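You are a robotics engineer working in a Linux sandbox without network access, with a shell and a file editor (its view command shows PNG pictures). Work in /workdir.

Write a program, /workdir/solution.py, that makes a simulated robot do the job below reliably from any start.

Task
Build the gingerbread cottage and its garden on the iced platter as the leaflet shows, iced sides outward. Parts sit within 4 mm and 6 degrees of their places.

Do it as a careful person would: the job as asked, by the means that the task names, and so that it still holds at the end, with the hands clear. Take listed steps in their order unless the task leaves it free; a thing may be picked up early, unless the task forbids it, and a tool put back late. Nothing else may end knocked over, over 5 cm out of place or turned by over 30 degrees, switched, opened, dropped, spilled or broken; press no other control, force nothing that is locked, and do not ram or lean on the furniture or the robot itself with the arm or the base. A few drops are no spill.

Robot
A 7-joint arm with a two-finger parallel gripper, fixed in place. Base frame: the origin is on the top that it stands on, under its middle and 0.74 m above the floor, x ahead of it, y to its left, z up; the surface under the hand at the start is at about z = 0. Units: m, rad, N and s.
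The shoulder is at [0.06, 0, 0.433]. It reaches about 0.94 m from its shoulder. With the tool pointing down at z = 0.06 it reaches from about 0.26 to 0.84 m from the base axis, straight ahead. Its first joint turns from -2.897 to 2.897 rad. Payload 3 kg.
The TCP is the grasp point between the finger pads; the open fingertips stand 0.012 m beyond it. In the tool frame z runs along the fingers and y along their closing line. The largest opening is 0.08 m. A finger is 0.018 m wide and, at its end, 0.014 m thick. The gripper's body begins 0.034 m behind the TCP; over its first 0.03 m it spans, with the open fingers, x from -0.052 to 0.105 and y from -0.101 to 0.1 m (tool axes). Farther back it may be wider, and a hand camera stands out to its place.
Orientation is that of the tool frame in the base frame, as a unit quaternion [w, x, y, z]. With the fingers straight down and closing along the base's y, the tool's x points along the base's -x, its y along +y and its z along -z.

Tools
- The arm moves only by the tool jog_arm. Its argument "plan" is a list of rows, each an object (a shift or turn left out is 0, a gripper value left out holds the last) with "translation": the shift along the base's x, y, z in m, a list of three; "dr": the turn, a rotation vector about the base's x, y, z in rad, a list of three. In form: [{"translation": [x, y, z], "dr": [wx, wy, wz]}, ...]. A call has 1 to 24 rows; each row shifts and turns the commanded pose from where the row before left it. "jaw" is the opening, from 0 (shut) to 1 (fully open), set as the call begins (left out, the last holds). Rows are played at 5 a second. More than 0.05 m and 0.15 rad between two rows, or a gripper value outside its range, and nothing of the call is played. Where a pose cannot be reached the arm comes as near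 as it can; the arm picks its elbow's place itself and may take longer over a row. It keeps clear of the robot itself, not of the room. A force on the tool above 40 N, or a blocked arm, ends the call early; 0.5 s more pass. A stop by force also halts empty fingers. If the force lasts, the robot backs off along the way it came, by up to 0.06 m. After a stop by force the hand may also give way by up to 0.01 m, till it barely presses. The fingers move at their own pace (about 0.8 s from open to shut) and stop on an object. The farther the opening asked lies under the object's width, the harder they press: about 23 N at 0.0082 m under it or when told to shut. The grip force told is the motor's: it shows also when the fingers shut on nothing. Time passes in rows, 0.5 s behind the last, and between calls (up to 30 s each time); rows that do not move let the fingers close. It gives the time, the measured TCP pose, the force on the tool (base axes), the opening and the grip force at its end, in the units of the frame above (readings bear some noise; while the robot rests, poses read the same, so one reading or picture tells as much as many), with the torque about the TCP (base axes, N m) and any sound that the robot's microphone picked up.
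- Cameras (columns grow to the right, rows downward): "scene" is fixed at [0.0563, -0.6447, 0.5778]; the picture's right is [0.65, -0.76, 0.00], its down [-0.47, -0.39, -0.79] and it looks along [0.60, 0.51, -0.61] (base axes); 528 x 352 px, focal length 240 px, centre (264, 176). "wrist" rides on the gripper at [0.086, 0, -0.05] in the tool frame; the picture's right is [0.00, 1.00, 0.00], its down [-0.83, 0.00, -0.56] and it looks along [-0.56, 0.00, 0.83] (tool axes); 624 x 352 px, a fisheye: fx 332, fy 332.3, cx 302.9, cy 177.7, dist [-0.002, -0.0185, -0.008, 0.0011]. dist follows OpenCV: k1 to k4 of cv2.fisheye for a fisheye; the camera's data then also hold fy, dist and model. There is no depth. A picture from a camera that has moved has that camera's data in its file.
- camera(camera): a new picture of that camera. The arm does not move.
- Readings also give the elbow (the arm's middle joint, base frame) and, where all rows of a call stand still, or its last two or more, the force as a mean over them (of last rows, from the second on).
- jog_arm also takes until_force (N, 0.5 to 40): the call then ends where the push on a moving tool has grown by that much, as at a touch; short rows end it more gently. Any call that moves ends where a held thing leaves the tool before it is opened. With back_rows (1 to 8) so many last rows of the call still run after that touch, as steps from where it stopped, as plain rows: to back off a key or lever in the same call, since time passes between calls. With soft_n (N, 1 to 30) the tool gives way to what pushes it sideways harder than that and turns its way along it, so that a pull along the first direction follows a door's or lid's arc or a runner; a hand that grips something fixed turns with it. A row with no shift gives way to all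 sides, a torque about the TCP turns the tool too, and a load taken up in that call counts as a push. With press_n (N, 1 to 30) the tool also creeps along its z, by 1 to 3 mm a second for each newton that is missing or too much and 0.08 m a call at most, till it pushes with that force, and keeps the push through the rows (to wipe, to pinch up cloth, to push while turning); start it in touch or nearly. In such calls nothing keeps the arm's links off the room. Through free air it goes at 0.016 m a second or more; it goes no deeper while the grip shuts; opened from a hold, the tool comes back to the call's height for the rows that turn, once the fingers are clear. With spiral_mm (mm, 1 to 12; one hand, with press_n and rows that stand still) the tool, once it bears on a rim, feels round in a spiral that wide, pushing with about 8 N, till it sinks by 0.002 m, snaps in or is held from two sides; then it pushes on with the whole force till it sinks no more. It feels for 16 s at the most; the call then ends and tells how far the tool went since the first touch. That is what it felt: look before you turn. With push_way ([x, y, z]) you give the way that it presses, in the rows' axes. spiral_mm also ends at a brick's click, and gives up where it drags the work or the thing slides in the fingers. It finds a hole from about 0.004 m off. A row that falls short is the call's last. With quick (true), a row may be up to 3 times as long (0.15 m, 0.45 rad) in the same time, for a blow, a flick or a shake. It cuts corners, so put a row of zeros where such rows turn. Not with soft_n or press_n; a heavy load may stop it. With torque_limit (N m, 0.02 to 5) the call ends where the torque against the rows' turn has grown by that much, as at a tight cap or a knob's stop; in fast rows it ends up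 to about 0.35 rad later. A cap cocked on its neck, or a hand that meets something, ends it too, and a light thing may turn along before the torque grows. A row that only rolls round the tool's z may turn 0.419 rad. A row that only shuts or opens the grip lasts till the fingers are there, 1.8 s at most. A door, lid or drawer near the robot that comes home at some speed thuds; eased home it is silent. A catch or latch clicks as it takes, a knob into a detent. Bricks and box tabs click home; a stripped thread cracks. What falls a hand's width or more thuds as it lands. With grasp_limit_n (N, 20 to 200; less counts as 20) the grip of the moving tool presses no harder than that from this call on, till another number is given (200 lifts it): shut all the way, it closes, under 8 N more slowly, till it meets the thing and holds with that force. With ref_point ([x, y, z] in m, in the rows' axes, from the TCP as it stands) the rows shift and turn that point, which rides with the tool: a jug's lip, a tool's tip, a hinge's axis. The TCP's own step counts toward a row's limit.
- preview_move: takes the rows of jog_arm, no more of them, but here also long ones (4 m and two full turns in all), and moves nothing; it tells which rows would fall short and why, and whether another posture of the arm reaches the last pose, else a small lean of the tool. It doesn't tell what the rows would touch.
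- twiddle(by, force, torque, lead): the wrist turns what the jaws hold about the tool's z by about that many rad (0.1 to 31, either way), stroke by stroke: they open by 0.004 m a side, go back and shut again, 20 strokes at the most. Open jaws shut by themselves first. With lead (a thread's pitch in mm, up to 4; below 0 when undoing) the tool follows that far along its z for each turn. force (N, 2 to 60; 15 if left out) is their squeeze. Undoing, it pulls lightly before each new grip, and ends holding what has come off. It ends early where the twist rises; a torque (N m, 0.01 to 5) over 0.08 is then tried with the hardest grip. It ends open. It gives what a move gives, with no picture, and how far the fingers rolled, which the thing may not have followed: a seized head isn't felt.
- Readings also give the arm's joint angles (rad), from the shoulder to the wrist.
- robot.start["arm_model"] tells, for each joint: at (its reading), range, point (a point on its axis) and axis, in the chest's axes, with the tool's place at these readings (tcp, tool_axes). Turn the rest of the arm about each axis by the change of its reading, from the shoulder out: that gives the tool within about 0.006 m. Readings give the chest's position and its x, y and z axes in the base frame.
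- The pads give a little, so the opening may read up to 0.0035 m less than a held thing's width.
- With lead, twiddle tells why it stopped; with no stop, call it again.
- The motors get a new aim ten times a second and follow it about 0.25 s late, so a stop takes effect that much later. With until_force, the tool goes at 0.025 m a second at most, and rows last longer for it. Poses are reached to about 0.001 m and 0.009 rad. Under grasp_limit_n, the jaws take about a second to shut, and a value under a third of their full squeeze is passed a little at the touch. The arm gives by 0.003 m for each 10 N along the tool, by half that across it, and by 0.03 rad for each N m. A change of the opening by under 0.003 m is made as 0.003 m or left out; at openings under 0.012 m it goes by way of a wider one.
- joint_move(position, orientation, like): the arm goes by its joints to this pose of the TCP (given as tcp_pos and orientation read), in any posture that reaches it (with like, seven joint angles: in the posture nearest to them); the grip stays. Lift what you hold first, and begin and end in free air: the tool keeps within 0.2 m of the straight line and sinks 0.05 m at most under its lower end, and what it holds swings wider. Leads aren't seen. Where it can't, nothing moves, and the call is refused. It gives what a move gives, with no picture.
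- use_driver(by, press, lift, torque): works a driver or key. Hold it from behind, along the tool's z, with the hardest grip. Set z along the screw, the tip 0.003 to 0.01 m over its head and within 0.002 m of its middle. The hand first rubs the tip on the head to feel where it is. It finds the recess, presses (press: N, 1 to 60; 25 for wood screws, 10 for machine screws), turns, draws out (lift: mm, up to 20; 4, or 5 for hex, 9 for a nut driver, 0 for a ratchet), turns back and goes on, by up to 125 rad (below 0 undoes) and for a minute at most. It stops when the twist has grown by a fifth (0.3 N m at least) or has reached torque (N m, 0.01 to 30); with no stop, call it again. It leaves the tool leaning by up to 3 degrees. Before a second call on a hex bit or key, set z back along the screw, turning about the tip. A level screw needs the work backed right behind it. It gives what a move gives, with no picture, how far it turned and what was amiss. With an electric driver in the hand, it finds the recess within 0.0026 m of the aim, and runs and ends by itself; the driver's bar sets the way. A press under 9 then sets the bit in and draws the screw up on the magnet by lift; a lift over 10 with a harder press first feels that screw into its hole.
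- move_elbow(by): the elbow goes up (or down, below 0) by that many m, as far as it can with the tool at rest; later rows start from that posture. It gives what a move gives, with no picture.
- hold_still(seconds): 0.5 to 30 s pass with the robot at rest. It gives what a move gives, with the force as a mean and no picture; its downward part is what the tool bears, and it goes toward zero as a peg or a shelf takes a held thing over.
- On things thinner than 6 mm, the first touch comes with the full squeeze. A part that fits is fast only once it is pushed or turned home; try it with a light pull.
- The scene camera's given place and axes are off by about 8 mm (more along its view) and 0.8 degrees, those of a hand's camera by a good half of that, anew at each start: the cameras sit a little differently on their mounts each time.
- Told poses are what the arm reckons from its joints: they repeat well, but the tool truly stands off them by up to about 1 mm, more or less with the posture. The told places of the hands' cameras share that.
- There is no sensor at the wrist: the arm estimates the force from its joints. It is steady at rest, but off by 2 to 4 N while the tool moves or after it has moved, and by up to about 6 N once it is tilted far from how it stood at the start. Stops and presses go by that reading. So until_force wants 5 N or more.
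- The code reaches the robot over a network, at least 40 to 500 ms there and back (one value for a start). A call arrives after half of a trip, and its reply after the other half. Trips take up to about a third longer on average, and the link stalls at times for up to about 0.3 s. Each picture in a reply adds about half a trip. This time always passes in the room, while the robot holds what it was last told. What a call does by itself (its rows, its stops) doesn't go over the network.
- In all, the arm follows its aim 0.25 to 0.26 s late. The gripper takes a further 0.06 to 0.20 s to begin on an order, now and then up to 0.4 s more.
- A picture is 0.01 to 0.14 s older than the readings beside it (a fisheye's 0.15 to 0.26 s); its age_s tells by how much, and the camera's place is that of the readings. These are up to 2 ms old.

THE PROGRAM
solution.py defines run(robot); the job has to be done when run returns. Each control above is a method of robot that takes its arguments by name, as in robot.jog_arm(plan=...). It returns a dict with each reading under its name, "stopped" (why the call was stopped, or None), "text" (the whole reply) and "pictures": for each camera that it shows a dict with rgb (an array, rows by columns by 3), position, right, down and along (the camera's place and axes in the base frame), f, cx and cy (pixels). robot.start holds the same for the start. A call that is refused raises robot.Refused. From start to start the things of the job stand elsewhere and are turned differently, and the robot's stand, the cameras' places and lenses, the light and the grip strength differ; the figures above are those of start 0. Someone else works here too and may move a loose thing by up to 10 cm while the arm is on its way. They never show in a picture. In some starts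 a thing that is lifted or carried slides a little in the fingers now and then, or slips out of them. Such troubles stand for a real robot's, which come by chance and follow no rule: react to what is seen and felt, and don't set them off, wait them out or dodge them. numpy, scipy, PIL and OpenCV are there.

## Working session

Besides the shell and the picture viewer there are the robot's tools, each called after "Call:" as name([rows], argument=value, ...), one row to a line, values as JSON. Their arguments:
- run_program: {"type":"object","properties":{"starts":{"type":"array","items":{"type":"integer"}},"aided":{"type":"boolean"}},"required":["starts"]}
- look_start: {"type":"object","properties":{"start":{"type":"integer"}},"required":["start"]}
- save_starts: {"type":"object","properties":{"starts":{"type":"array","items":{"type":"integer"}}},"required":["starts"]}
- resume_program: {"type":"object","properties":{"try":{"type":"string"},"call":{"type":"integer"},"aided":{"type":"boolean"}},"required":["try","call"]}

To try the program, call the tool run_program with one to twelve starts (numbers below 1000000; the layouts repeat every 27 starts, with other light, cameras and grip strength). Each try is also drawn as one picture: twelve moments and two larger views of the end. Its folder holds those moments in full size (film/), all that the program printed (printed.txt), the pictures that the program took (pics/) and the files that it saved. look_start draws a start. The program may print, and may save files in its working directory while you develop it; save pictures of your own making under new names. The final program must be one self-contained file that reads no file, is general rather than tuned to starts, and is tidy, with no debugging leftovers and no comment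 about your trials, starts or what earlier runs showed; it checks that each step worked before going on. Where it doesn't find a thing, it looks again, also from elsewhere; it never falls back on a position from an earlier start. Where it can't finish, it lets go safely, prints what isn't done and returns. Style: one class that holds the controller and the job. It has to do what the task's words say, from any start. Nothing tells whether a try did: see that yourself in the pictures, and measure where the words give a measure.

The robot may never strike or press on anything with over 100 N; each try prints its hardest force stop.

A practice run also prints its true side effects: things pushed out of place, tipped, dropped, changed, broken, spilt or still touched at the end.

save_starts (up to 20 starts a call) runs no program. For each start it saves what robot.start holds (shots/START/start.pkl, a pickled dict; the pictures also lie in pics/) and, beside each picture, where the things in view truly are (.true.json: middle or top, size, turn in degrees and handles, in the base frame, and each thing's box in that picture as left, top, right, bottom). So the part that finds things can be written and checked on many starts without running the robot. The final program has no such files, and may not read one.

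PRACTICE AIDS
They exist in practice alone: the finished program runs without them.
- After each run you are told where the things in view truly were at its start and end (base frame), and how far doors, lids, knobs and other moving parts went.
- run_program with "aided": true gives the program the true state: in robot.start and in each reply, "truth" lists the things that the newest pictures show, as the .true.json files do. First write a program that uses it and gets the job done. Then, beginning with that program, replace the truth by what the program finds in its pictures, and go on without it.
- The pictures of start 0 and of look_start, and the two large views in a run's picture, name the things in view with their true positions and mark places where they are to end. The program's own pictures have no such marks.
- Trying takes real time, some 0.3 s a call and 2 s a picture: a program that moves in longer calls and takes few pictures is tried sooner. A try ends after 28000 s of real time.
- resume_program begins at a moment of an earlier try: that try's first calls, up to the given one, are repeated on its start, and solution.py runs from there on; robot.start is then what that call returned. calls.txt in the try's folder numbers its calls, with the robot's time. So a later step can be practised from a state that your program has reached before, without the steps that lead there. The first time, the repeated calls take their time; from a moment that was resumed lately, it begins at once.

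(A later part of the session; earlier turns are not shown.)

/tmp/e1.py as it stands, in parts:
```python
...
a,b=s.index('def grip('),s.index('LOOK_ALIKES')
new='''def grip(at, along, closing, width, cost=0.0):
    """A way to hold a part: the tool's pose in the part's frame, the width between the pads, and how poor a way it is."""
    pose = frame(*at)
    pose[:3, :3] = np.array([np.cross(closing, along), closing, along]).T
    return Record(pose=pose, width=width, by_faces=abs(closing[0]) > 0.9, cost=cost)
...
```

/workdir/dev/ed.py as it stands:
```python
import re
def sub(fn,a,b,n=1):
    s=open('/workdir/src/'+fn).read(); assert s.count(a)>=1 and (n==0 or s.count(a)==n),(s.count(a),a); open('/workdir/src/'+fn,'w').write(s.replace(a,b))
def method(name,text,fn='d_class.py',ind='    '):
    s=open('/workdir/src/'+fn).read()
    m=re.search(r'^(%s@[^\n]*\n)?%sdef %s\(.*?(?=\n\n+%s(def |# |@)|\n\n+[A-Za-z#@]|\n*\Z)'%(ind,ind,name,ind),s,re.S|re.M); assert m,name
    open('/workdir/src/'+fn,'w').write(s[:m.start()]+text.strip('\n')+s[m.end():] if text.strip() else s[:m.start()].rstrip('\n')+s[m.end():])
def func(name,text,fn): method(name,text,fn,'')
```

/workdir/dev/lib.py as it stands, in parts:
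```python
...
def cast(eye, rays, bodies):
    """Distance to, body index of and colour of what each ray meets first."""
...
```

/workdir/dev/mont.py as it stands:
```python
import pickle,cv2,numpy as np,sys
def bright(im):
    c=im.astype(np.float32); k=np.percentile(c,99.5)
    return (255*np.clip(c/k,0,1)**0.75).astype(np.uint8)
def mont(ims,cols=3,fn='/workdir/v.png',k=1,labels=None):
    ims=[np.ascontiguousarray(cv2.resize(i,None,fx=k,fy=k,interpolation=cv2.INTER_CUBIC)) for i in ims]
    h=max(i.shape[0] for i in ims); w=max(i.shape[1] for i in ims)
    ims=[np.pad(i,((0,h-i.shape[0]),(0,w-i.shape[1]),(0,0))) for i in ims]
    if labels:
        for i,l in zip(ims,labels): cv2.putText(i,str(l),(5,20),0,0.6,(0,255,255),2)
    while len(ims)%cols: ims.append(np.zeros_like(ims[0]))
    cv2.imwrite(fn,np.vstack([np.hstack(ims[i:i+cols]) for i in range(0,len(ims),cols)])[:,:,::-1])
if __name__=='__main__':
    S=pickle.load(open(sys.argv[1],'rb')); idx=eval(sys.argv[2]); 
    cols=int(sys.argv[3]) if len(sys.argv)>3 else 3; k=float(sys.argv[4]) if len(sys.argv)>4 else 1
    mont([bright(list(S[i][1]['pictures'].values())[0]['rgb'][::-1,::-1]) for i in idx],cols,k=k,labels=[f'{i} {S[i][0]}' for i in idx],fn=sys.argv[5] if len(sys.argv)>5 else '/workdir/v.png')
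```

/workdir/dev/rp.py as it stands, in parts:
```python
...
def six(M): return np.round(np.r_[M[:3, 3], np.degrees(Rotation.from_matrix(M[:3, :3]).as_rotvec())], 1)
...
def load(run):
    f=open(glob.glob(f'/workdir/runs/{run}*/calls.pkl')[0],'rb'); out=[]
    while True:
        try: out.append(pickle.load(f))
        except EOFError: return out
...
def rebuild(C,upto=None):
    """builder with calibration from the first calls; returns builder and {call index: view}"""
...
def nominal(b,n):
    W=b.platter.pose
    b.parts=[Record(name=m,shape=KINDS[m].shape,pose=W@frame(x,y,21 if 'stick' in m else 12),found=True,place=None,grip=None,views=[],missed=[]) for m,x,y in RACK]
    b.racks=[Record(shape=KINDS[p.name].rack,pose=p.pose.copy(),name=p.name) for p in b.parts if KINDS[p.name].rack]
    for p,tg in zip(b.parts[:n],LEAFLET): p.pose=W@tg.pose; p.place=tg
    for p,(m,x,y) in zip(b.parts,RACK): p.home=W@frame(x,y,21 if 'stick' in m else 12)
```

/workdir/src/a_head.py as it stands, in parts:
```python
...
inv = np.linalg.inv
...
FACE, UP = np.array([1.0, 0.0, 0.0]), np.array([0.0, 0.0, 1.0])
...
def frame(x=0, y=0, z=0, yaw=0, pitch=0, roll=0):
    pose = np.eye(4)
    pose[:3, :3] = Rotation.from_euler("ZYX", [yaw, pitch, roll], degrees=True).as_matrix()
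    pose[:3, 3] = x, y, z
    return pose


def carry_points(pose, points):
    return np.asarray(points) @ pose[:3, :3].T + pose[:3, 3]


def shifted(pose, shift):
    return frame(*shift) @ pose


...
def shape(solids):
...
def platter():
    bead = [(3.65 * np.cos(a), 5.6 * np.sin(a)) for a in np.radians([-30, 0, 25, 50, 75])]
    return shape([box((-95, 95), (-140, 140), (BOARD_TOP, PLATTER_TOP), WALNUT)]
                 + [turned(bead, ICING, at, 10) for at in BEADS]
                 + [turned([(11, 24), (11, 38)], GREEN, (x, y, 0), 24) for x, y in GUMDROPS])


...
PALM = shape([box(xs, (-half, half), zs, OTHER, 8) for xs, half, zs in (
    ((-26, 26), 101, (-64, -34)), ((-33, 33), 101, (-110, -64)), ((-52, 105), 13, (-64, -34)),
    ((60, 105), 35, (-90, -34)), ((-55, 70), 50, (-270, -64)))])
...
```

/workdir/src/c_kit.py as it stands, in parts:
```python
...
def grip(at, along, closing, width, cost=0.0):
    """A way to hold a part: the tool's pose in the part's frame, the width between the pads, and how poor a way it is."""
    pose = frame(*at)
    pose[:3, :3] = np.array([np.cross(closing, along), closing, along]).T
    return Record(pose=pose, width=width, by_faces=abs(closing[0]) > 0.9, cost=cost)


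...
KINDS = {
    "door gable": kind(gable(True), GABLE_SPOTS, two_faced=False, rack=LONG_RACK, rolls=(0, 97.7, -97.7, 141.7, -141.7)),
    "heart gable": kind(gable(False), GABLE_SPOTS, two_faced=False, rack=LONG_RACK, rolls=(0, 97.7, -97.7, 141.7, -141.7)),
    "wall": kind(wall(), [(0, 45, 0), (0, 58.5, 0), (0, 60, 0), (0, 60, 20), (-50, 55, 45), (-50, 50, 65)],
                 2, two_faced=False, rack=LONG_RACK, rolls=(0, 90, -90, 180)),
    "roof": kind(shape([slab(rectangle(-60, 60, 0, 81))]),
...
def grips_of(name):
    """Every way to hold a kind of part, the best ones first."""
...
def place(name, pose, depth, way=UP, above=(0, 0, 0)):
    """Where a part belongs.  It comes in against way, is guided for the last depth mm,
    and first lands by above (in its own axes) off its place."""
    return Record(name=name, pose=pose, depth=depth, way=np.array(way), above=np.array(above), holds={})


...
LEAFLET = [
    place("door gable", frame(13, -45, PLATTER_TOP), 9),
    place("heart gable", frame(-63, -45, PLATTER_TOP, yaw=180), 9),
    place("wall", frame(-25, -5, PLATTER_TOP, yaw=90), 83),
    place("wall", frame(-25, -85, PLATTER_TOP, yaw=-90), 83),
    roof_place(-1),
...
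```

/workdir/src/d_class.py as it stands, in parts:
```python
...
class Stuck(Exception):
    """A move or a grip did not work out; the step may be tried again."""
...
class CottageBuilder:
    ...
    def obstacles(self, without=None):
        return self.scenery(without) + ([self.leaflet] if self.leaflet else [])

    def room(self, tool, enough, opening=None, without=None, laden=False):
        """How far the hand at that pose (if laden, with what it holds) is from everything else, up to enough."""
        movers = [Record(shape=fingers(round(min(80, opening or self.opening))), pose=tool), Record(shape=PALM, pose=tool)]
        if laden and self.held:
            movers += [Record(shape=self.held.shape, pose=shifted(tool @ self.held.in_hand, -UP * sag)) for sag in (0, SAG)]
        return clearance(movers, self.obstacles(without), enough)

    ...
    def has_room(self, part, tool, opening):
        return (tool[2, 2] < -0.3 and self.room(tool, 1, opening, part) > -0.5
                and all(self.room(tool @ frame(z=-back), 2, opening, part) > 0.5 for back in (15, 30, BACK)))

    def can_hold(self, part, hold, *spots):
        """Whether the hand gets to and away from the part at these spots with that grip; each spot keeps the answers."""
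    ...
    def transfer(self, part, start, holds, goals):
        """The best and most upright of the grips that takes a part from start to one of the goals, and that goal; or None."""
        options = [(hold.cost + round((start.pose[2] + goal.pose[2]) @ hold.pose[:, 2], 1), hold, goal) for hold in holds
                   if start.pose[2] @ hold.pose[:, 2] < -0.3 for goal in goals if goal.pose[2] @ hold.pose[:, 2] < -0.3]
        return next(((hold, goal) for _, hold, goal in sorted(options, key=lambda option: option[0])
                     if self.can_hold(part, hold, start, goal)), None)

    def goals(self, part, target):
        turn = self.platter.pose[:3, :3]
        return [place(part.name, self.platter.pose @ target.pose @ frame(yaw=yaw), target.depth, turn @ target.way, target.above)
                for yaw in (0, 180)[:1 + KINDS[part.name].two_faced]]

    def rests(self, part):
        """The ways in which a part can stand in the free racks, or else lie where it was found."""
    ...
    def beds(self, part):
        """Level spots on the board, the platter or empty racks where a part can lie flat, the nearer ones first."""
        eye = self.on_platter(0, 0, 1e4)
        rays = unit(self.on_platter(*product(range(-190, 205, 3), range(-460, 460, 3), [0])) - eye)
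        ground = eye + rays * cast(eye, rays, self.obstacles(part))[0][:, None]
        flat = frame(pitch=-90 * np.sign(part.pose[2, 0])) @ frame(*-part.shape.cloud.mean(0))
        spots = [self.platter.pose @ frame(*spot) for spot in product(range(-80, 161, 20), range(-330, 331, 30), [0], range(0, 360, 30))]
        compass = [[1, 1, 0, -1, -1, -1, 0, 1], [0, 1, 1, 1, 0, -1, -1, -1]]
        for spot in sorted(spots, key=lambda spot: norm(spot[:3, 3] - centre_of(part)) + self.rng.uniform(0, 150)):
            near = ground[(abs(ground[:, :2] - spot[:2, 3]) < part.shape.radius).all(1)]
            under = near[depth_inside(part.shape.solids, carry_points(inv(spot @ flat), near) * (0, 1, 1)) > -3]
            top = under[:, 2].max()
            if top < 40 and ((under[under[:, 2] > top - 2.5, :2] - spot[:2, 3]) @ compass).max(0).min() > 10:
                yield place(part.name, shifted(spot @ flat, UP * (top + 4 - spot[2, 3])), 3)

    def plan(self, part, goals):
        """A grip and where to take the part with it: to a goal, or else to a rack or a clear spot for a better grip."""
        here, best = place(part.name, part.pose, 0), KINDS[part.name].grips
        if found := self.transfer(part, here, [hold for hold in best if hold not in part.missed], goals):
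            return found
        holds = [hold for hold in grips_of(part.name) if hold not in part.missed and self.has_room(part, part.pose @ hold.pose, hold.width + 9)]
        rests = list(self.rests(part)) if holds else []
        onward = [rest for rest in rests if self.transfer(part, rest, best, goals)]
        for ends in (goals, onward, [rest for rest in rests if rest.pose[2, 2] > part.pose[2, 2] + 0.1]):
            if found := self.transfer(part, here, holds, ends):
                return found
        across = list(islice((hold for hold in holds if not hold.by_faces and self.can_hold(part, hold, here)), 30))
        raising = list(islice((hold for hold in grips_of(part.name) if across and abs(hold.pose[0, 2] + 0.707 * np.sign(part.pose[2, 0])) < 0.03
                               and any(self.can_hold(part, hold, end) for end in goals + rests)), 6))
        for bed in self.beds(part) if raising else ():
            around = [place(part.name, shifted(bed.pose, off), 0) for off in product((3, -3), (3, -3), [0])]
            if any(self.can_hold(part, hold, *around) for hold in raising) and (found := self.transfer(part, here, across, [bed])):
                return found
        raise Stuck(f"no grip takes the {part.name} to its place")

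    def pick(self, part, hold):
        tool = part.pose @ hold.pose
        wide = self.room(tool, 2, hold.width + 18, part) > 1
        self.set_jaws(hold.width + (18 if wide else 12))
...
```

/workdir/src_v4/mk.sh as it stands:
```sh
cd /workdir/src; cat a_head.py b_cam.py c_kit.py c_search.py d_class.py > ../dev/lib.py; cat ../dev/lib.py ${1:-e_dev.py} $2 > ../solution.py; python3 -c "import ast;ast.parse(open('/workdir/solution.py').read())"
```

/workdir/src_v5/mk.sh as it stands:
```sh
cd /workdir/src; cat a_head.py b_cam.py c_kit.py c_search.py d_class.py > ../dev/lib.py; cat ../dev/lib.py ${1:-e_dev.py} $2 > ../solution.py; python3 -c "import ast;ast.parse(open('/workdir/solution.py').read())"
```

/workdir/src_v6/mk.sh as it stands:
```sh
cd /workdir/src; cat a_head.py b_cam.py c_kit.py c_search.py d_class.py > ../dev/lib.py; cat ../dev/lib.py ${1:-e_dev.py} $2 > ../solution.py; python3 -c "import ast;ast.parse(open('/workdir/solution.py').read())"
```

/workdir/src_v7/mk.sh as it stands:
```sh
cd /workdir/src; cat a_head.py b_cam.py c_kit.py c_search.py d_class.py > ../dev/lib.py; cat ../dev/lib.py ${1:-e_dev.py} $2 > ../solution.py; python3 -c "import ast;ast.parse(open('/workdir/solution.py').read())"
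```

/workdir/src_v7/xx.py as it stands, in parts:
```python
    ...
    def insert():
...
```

```bash
cd /workdir/dev; cat > t64.py <<'E'
from rp import *
C=load('037_start204'); b=rebuild(C); del C; W=b.platter.pose
D=pickle.load(open('drops_1.pkl','rb'))+pickle.load(open('drops_2.pkl','rb'))
k=2; nominal(b,k); b.held=None; b.opening=20; p=b.parts[k]; p.pose=W@D[41][1]; goals=b.goals(p,LEAFLET[k])
for h in KINDS['wall'].grips: print(h.pose[:3,3],h.pose[:3,2],h.pose[0,1],[round(b.room(goals[0].pose@h.pose@frame(z=-z),5,17,p),1) for z in (0,15,30,45)],b.can_hold(p,h,goals[0]))
rais=[h for h in grips_of('wall') if abs(h.pose[0,2]-0.707)<.03][:8]
for r in b.rests(p): print(six(inv(W)@r.pose),bool(b.transfer(p,r,KINDS['wall'].grips,goals)),bool(b.transfer(p,r,grips_of('wall'),goals)),sum(b.can_hold(p,h,r) for h in rais))
E
OMP_NUM_THREADS=1 timeout 300 python3 t64.py | sed 's/np.float64//g'
```

```text
[ 0.  0. 45.] [ 0.  0. -1.] 1.0 [(-9.0), (2.1), 5, 5] False
[ 0.  0. 45.] [ 0.  0. -1.] -1.0 [(-9.0), (2.1), 5, 5] False
[ 0.   0.  58.5] [ 0.  0. -1.] 1.0 [(1.1), 5, 5, 5] True
[ 0.   0.  58.5] [ 0.  0. -1.] -1.0 [(1.1), 5, 5, 5] True
[ 0.  0. 60.] [ 0.  0. -1.] 1.0 [(2.1), 5, 5, 5] True
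[ 0.  0. 60.] [ 0.  0. -1.] -1.0 [(2.1), 5, 5, 5] True
[ 0.  0. 60.] [ 0.    0.34 -0.94] 1.0 [(-9.5), (-13.5), (-4.6), 5] False
[ 0.  0. 60.] [ 0.    0.34 -0.94] -1.0 [(-9.5), (-13.5), (-4.6), 5] False
[ 0.  0. 60.] [ 0.   -0.34 -0.94] 1.0 [(-9.5), (-13.5), (-4.6), 5] False
[ 0.  0. 60.] [ 0.   -0.34 -0.94] -1.0 [(-9.5), (-13.5), (-4.6), 5] False
[  0. -50.  55.] [ 0.    0.71 -0.71] 1.0 [(-4.1), (2.8), 5, 5] False
[  0. -50.  55.] [ 0.    0.71 -0.71] -1.0 [(-4.1), (2.8), 5, 5] False
[ 0. 50. 55.] [ 0.   -0.71 -0.71] 1.0 [(-56.3), (-56.6), (-57.2), (-57.8)] False
[ 0. 50. 55.] [ 0.   -0.71 -0.71] -1.0 [(-44.5), (-44.3), (-44.0), (-43.7)] False
[  0. -50.  50.] [ 0.    0.91 -0.42] 1.0 [(-3.7), 5, 5, 5] False
[  0. -50.  50.] [ 0.    0.91 -0.42] -1.0 [(-8.3), (-4.6), (-9.2), (-9.2)] False
[ 0. 50. 50.] [ 0.   -0.91 -0.42] 1.0 [(-106.3), (-105.9), (-105.6), (-105.2)] False
[ 0. 50. 50.] [ 0.   -0.91 -0.42] -1.0 [(-101.7), (-101.3), (-102.0), (-102.8)] False
[ -0. 250.  12.   0.  -0.  -0.] True True 0
[ -0. 250.  12.  -0.   0. 180.] True True 0
[  0. 283.  70.  90.  -0.   0.] False True 0
[  0.  217.   70.    0.  127.3 127.3] False False 0
[  0. 217.  70. -90.   0.   0.] False True 0
[   0.   283.    70.    -0.  -127.3  127.3] False True 0
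[ -0. 250.  78. 180.  -0.   0.] False False 0
[  -0.  250.   78.   -0. -180.   -0.] False False 0
[  -5. -285.   12.    0.   -0.   -0.] True True 0
[  -5. -285.   12.   -0.    0.  180.] True True 0
[  -5. -252.   70.   90.   -0.    0.] False True 0
[  -5.  -318.    70.     0.   127.3  127.3] False True 0
[  -5. -318.   70.  -90.    0.    0.] False True 0
[  -5.  -252.    70.    -0.  -127.3  127.3] False True 0
[  -5. -285.   78.  180.   -0.    0.] False False 0
[  -5. -285.   78.   -0. -180.   -0.] False False 0
[ -85. -285.   12.    0.   -0.   -0.] True True 0
[ -85. -285.   12.   -0.    0.  180.] True True 0
[ -85. -252.   70.   90.   -0.    0.] False True 0
[ -85.  -318.    70.     0.   127.3  127.3] False False 2
[ -85. -318.   70.  -90.    0.    0.] False True 0
[ -85.  -252.    70.    -0.  -127.3  127.3] False True 2
[ -85. -285.   78.  180.   -0.    0.] False False 0
[ -85. -285.   78.   -0. -180.   -0.] False False 0
```

```bash
cd /workdir/src; cat > /tmp/e3.py <<'E'
import sys; sys.path.insert(0,'/workdir/dev')
from ed import *
method('plan','''
    def plan(self, part, goals):
        """A grip and where to take the part with it: to a goal, or else to a rack or a clear spot for a better grip."""
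        here, grips = place(part.name, part.pose, 0), grips_of(part.name)
        if found := self.transfer(part, here, [hold for hold in KINDS[part.name].grips if hold not in part.missed], goals):
            return found
        holds = [hold for hold in grips if hold not in part.missed and self.has_room(part, part.pose @ hold.pose, hold.width + 9)]
        ends, stations, rests = goals, [], list(self.rests(part))
        while holds and ends:
            if found := self.transfer(part, here, holds, ends):
                return found
            stations += ends
            ends = [rest for rest in rests if rest not in stations
                    and self.transfer(part, rest, [hold for hold in grips if hold.by_faces and hold.cost < 2], ends)]
        across = list(islice((hold for hold in holds if not hold.by_faces and self.can_hold(part, hold, here)), 30))
        raising = list(islice((hold for hold in grips if across and abs(hold.pose[0, 2] + 0.707 * np.sign(part.pose[2, 0])) < 0.03
                               and any(self.can_hold(part, hold, spot) for spot in stations)), 4))
        for bed in self.beds(part) if raising else ():
            around = [place(part.name, shifted(bed.pose, off), 0) for off in product((3, -3), (3, -3), [0])]
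            if any(self.can_hold(part, hold, *around) for hold in raising) and (found := self.transfer(part, here, across, [bed])):
                return found
        raise Stuck(f"no grip takes the {part.name} to its place")
''')
sub('d_class.py','''        ground = eye + rays * cast(eye, rays, self.obstacles(part))[0][:, None]
''','''        depth, owner, _ = cast(eye, rays, self.obstacles(part))
        ground = eye + rays * depth[:, None] + np.outer(owner >= len(self.furniture + self.racks), 50 * UP)
''')
E
python3 /tmp/e3.py; cd ..; sh src/mk.sh; cd dev; export OMP_NUM_THREADS=1
(timeout 2500 python3 cover.py 037_start204 7,9,11,0,2 20 > c1.txt 2>&1 &) ; (timeout 2500 python3 cover.py 037_start204 8,10,12,1,6,3 20 > c2.txt 2>&1 &); sleep 500; cat c1.txt c2.txt
```

```text
7 forked tree fail 2 {'rBrG': 12, 'rG': 1, 'fG': 4, 'X0': 2, 'rRfG': 1} 98
9 fence fail 8 {'X+': 8, 'rRfRfG': 4, 'rRfG': 3, '': 2, 'fRfRfRfG': 1, 'rRfRfRfG': 1, 'fG': 1} 313
8 arched tree fail 5 {'rBrG': 9, 'fG': 3, 'X0': 5, 'rG': 3} 99
10 fence fail 7 {'fG': 7, '': 2, 'rG': 3, 'X+': 4, 'X0': 3, 'rRfRfRfG': 1} 168
```

```bash
cd /workdir/dev; cat c1.txt c2.txt | tail -3; pkill -f cover.py; cat > t64.py <<'E'
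from rp import *
import cProfile,pstats
C=load('037_start204'); b=rebuild(C); del C; W=b.platter.pose
D=pickle.load(open('drops_1.pkl','rb'))+pickle.load(open('drops_2.pkl','rb'))
k=9; pr=cProfile.Profile()
for n,(kk,M,share,sp) in [(n,d) for n,d in enumerate(D) if d[0]==k][:8]:
    nominal(b,k); b.held=None; b.opening=20; p=b.parts[k]; p.pose=W@M; goals=b.goals(p,LEAFLET[k]); here=place(p.name,p.pose,0)
    hs=[h for h in grips_of(p.name) if b.can_hold(p,h,here)]
    print(n,carry_points(M,p.shape.centre).round(),'normal',M[:3,0],'up',M[:3,2],'holds',sum(h.by_faces for h in hs),sum(not h.by_faces for h in hs))
    try:
        t=time.time(); pr.enable(); h,g=b.plan(p,goals); print('   ',h.pose[:3,3],h.pose[:3,2],round(h.cost,1),six(inv(W)@g.pose),g.depth,round(time.time()-t,1))
    except Stuck: print('   X',[(h.pose[:3,3].round(),h.pose[:3,2]) for h in hs[:2]])
    pr.disable()
pstats.Stats(pr).sort_stats('cumtime').print_stats(12)
E
OMP_NUM_THREADS=1 timeout 500 python3 t64.py | sed 's/np.float64//g' | cut -c1-200
```

```text
9 fence fail 8 {'X+': 8, 'rRfRfG': 4, 'rRfG': 3, '': 2, 'fRfRfRfG': 1, 'rRfRfRfG': 1, 'fG': 1} 313
8 arched tree fail 5 {'rBrG': 9, 'fG': 3, 'X0': 5, 'rG': 3} 99
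10 fence fail 7 {'fG': 7, '': 2, 'rG': 3, 'X+': 4, 'X0': 3, 'rRfRfRfG': 1} 168
440 [116.  29.  21.] normal [ 0.27 -0.03  0.96] up [ 0.94 -0.21 -0.27] holds 0 44
   X [(array([ 9.,  0., 18.]), array([-1.,  0., -0.])), (array([11.,  0., 14.]), array([-0.94,  0.  , -0.34]))]
441 [105.  14.  24.] normal [0.31 0.02 0.95] up [ 0.86 -0.43 -0.27] holds 0 31
   X [(array([11.,  0., 21.]), array([-0.94,  0.  ,  0.34])), (array([11.,  0., 27.]), array([-0.94,  0.  ,  0.34]))]
442 [100.  43.  26.] normal [0.34 0.12 0.93] up [ 0.44 -0.9  -0.04] holds 0 41
   X [(array([11.,  6., 19.]), array([-0.94, -0.34,  0.  ])), (array([ 9., 11., 19.]), array([-1.,  0.,  0.]))]
443 [116. 177.  16.] normal [0.01 0.   1.  ] up [-0.75 -0.66  0.01] holds 0 161
    [11.15 20.65 19.25] [-0.94 -0.34  0.  ] 4.0 [160.  190.8  42.    0.  127.3 127.3] 10.0 10.8
444 [163.  61.  16.] normal [-0.01 -0.    1.  ] up [0.73 0.68 0.01] holds 0 308
    [ 11.15 -22.31  18.19] [-0.94  0.33 -0.09] 4.8 [ 160.   229.2   42.    -0.  -127.3  127.3] 10.0 13.0
445 [105.  83.  24.] normal [0.28 0.02 0.96] up [ 0.28 -0.96 -0.07] holds 0 92
   X [(array([11.,  9., 19.]), array([-0.94,  0.34, -0.  ])), (array([11., -9., 19.]), array([-0.94, -0.34,  0.  ]))]
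446 [72.  5. 43.] normal [-1.   -0.01  0.01] up [ 0.01 -0.    1.  ] holds 3 13
    [  0. -22.  33.] [ 0.    0.47 -0.88] 0.0 [ 73.   5.  24.  -0.   0. 180.] 9 0.1
447 [72.  4. 43.] normal [-1.    0.    0.01] up [ 0.01 -0.    1.  ] holds 3 12
    [  0. -22.  33.] [ 0.    0.47 -0.88] 0.0 [ 73.   5.  24.  -0.   0. 180.] 9 0.1
         138481265 function calls (138481169 primitive calls) in 160.635 seconds

   Ordered by: cumulative time
   List reduced from 217 to 12 due to restriction <12>

   ncalls  tottime  percall  cumtime  percall filename:lineno(function)
        8    0.158    0.020  160.630   20.079 <string>:1255(plan)
    66382    0.191    0.000  129.366    0.002 <string>:1204(can_hold)
    52207   26.190    0.001   96.262    0.002 <string>:142(clearance)
    43060    0.060    0.000   96.002    0.002 <string>:1200(has_room)
    51528    0.179    0.000   95.448    0.002 <string>:777(room)
    32296    0.036    0.000   82.086    0.003 <string>:1206(<lambda>)
     3328    0.009    0.000   71.278    0.021 {built-in method builtins.any}
    16340    0.030    0.000   68.705    0.004 <string>:1273(<genexpr>)
      409    0.474    0.001   52.731    0.129 <string>:1215(transfer)
      409    0.001    0.000   52.070    0.127 {built-in method builtins.next}
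      455    0.038    0.000   52.070    0.114 <string>:1219(<genexpr>)
     1266    0.004    0.000   47.089    0.037 <string>:1207(<lambda>)
```

```bash
cd /workdir/src; cat > /tmp/e4.py <<'E'
import sys; sys.path.insert(0,'/workdir/dev')
from ed import *
method('plan','''
    def to_bed(self, part, here, holds, ends):
        """A grip across the rim, and a clear spot to lay the part on from which a leaning grip raises it to one of the ends."""
        across = list(islice((hold for hold in holds if not hold.by_faces and self.can_hold(part, hold, here)), 30))
        side = np.sign(part.pose[2, 0])
        raising = list(islice((hold for hold in grips_of(part.name) if across and -0.85 < side * hold.pose[0, 2] < -0.5
                               and (side * carry_points(hold.pose, PALM.corners)[:, 0]).min() > -2
                               and any(self.can_hold(part, hold, end) for end in ends)), 3))
        for bed in self.beds(part) if raising else ():
            around = [place(part.name, shifted(bed.pose, off), 0) for off in product((3, -3), (3, -3), [0])]
            if any(self.can_hold(part, hold, *around) for hold in raising) and (found := self.transfer(part, here, across, [bed])):
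                return found

    def plan(self, part, goals):
        """A grip and where to take the part with it: to a goal, or else to a rack or a clear spot for a better grip."""
        here, grips = place(part.name, part.pose, 0), grips_of(part.name)
        if found := self.transfer(part, here, [hold for hold in KINDS[part.name].grips if hold not in part.missed], goals):
            return found
        holds = [hold for hold in grips if hold not in part.missed and self.has_room(part, part.pose @ hold.pose, hold.width + 9)]
        firm = [hold for hold in grips if hold.by_faces and hold.cost < 2]
        ends, passed, rests = goals, [], list(self.rests(part))
        while holds and ends:
            if found := self.transfer(part, here, holds, ends) or passed and self.to_bed(part, here, holds, passed + ends):
                return found
            passed += ends
            ends = [rest for rest in rests if rest not in passed and self.transfer(part, rest, firm, ends)]
        raise Stuck(f"no grip takes the {part.name} to its place")
''')
E
python3 /tmp/e4.py; cd ..; sh src/mk.sh; cd dev; export OMP_NUM_THREADS=1
(timeout 2500 python3 cover.py 037_start204 9,11,2,0,7 20 > c1.txt 2>&1 &) ; (timeout 2500 python3 cover.py 037_start204 12,10,6,3,1,8 20 > c2.txt 2>&1 &); sleep 560; cat c1.txt c2.txt
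```

```text
9 fence fail 0 {'rBrRfG': 13, 'rRfG': 3, '': 2, 'fRfRfRfG': 1, 'fG': 1} 521
12 pink lollipop fail 4 {'rBrRfG': 9, 'fG': 2, 'rBrG': 5, 'X0': 4} 158
10 fence fail 3 {'fG': 7, '': 2, 'rG': 3, 'rBrRfG': 4, 'X0': 3, 'rRfRfRfG': 1} 346
6 candy stick fail 3 {'fG': 13, '': 3, 'X0': 3, 'off': 1} 6
```

```bash
cd /workdir; pgrep -af cover.py; tail -n 14 dev/c1.txt; echo; tail -n 14 dev/c2.txt; wc -l src/*.py; free -m
```

```text
14337 timeout 2500 python3 cover.py 037_start204 9,11,2,0,7 20
14339 timeout 2500 python3 cover.py 037_start204 12,10,6,3,1,8 20
9 fence fail 0 {'rBrRfG': 13, 'rRfG': 3, '': 2, 'fRfRfRfG': 1, 'fG': 1} 521
11 yellow lollipop fail 4 {'X0': 3, 'rG': 2, 'rBrG': 13, 'off': 1, 'X+': 1} 119

12 pink lollipop fail 4 {'rBrRfG': 9, 'fG': 2, 'rBrG': 5, 'X0': 4} 158
10 fence fail 3 {'fG': 7, '': 2, 'rG': 3, 'rBrRfG': 4, 'X0': 3, 'rRfRfRfG': 1} 346
6 candy stick fail 3 {'fG': 13, '': 3, 'X0': 3, 'off': 1} 6
3 wall fail 4 {'X0': 4, 'rRfG': 9, 'rRfRfG': 2, 'rBrRfG': 2, '': 1, 'fG': 2} 188
   234 src/a_head.py
   184 src/b_cam.py
   121 src/c_kit.py
   144 src/c_search.py
   779 src/d_class.py
    73 src/e_dev.py
     4 src/e_run.py
    10 src/x0.py
    21 src/x1.py
    49 src/x10.py
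    25 src/x11.py
    50 src/x12.py
    43 src/x2.py
    54 src/x3.py
    46 src/x4.py
     9 src/x5.py
    39 src/x6.py
    33 src/x7.py
    18 src/x8.py
    34 src/x9.py
    60 src/xx.py
  2030 total
               total        used        free      shared  buff/cache   available
Mem:            3984         789        3091          13         341        3194
Swap:              0           0           0
```

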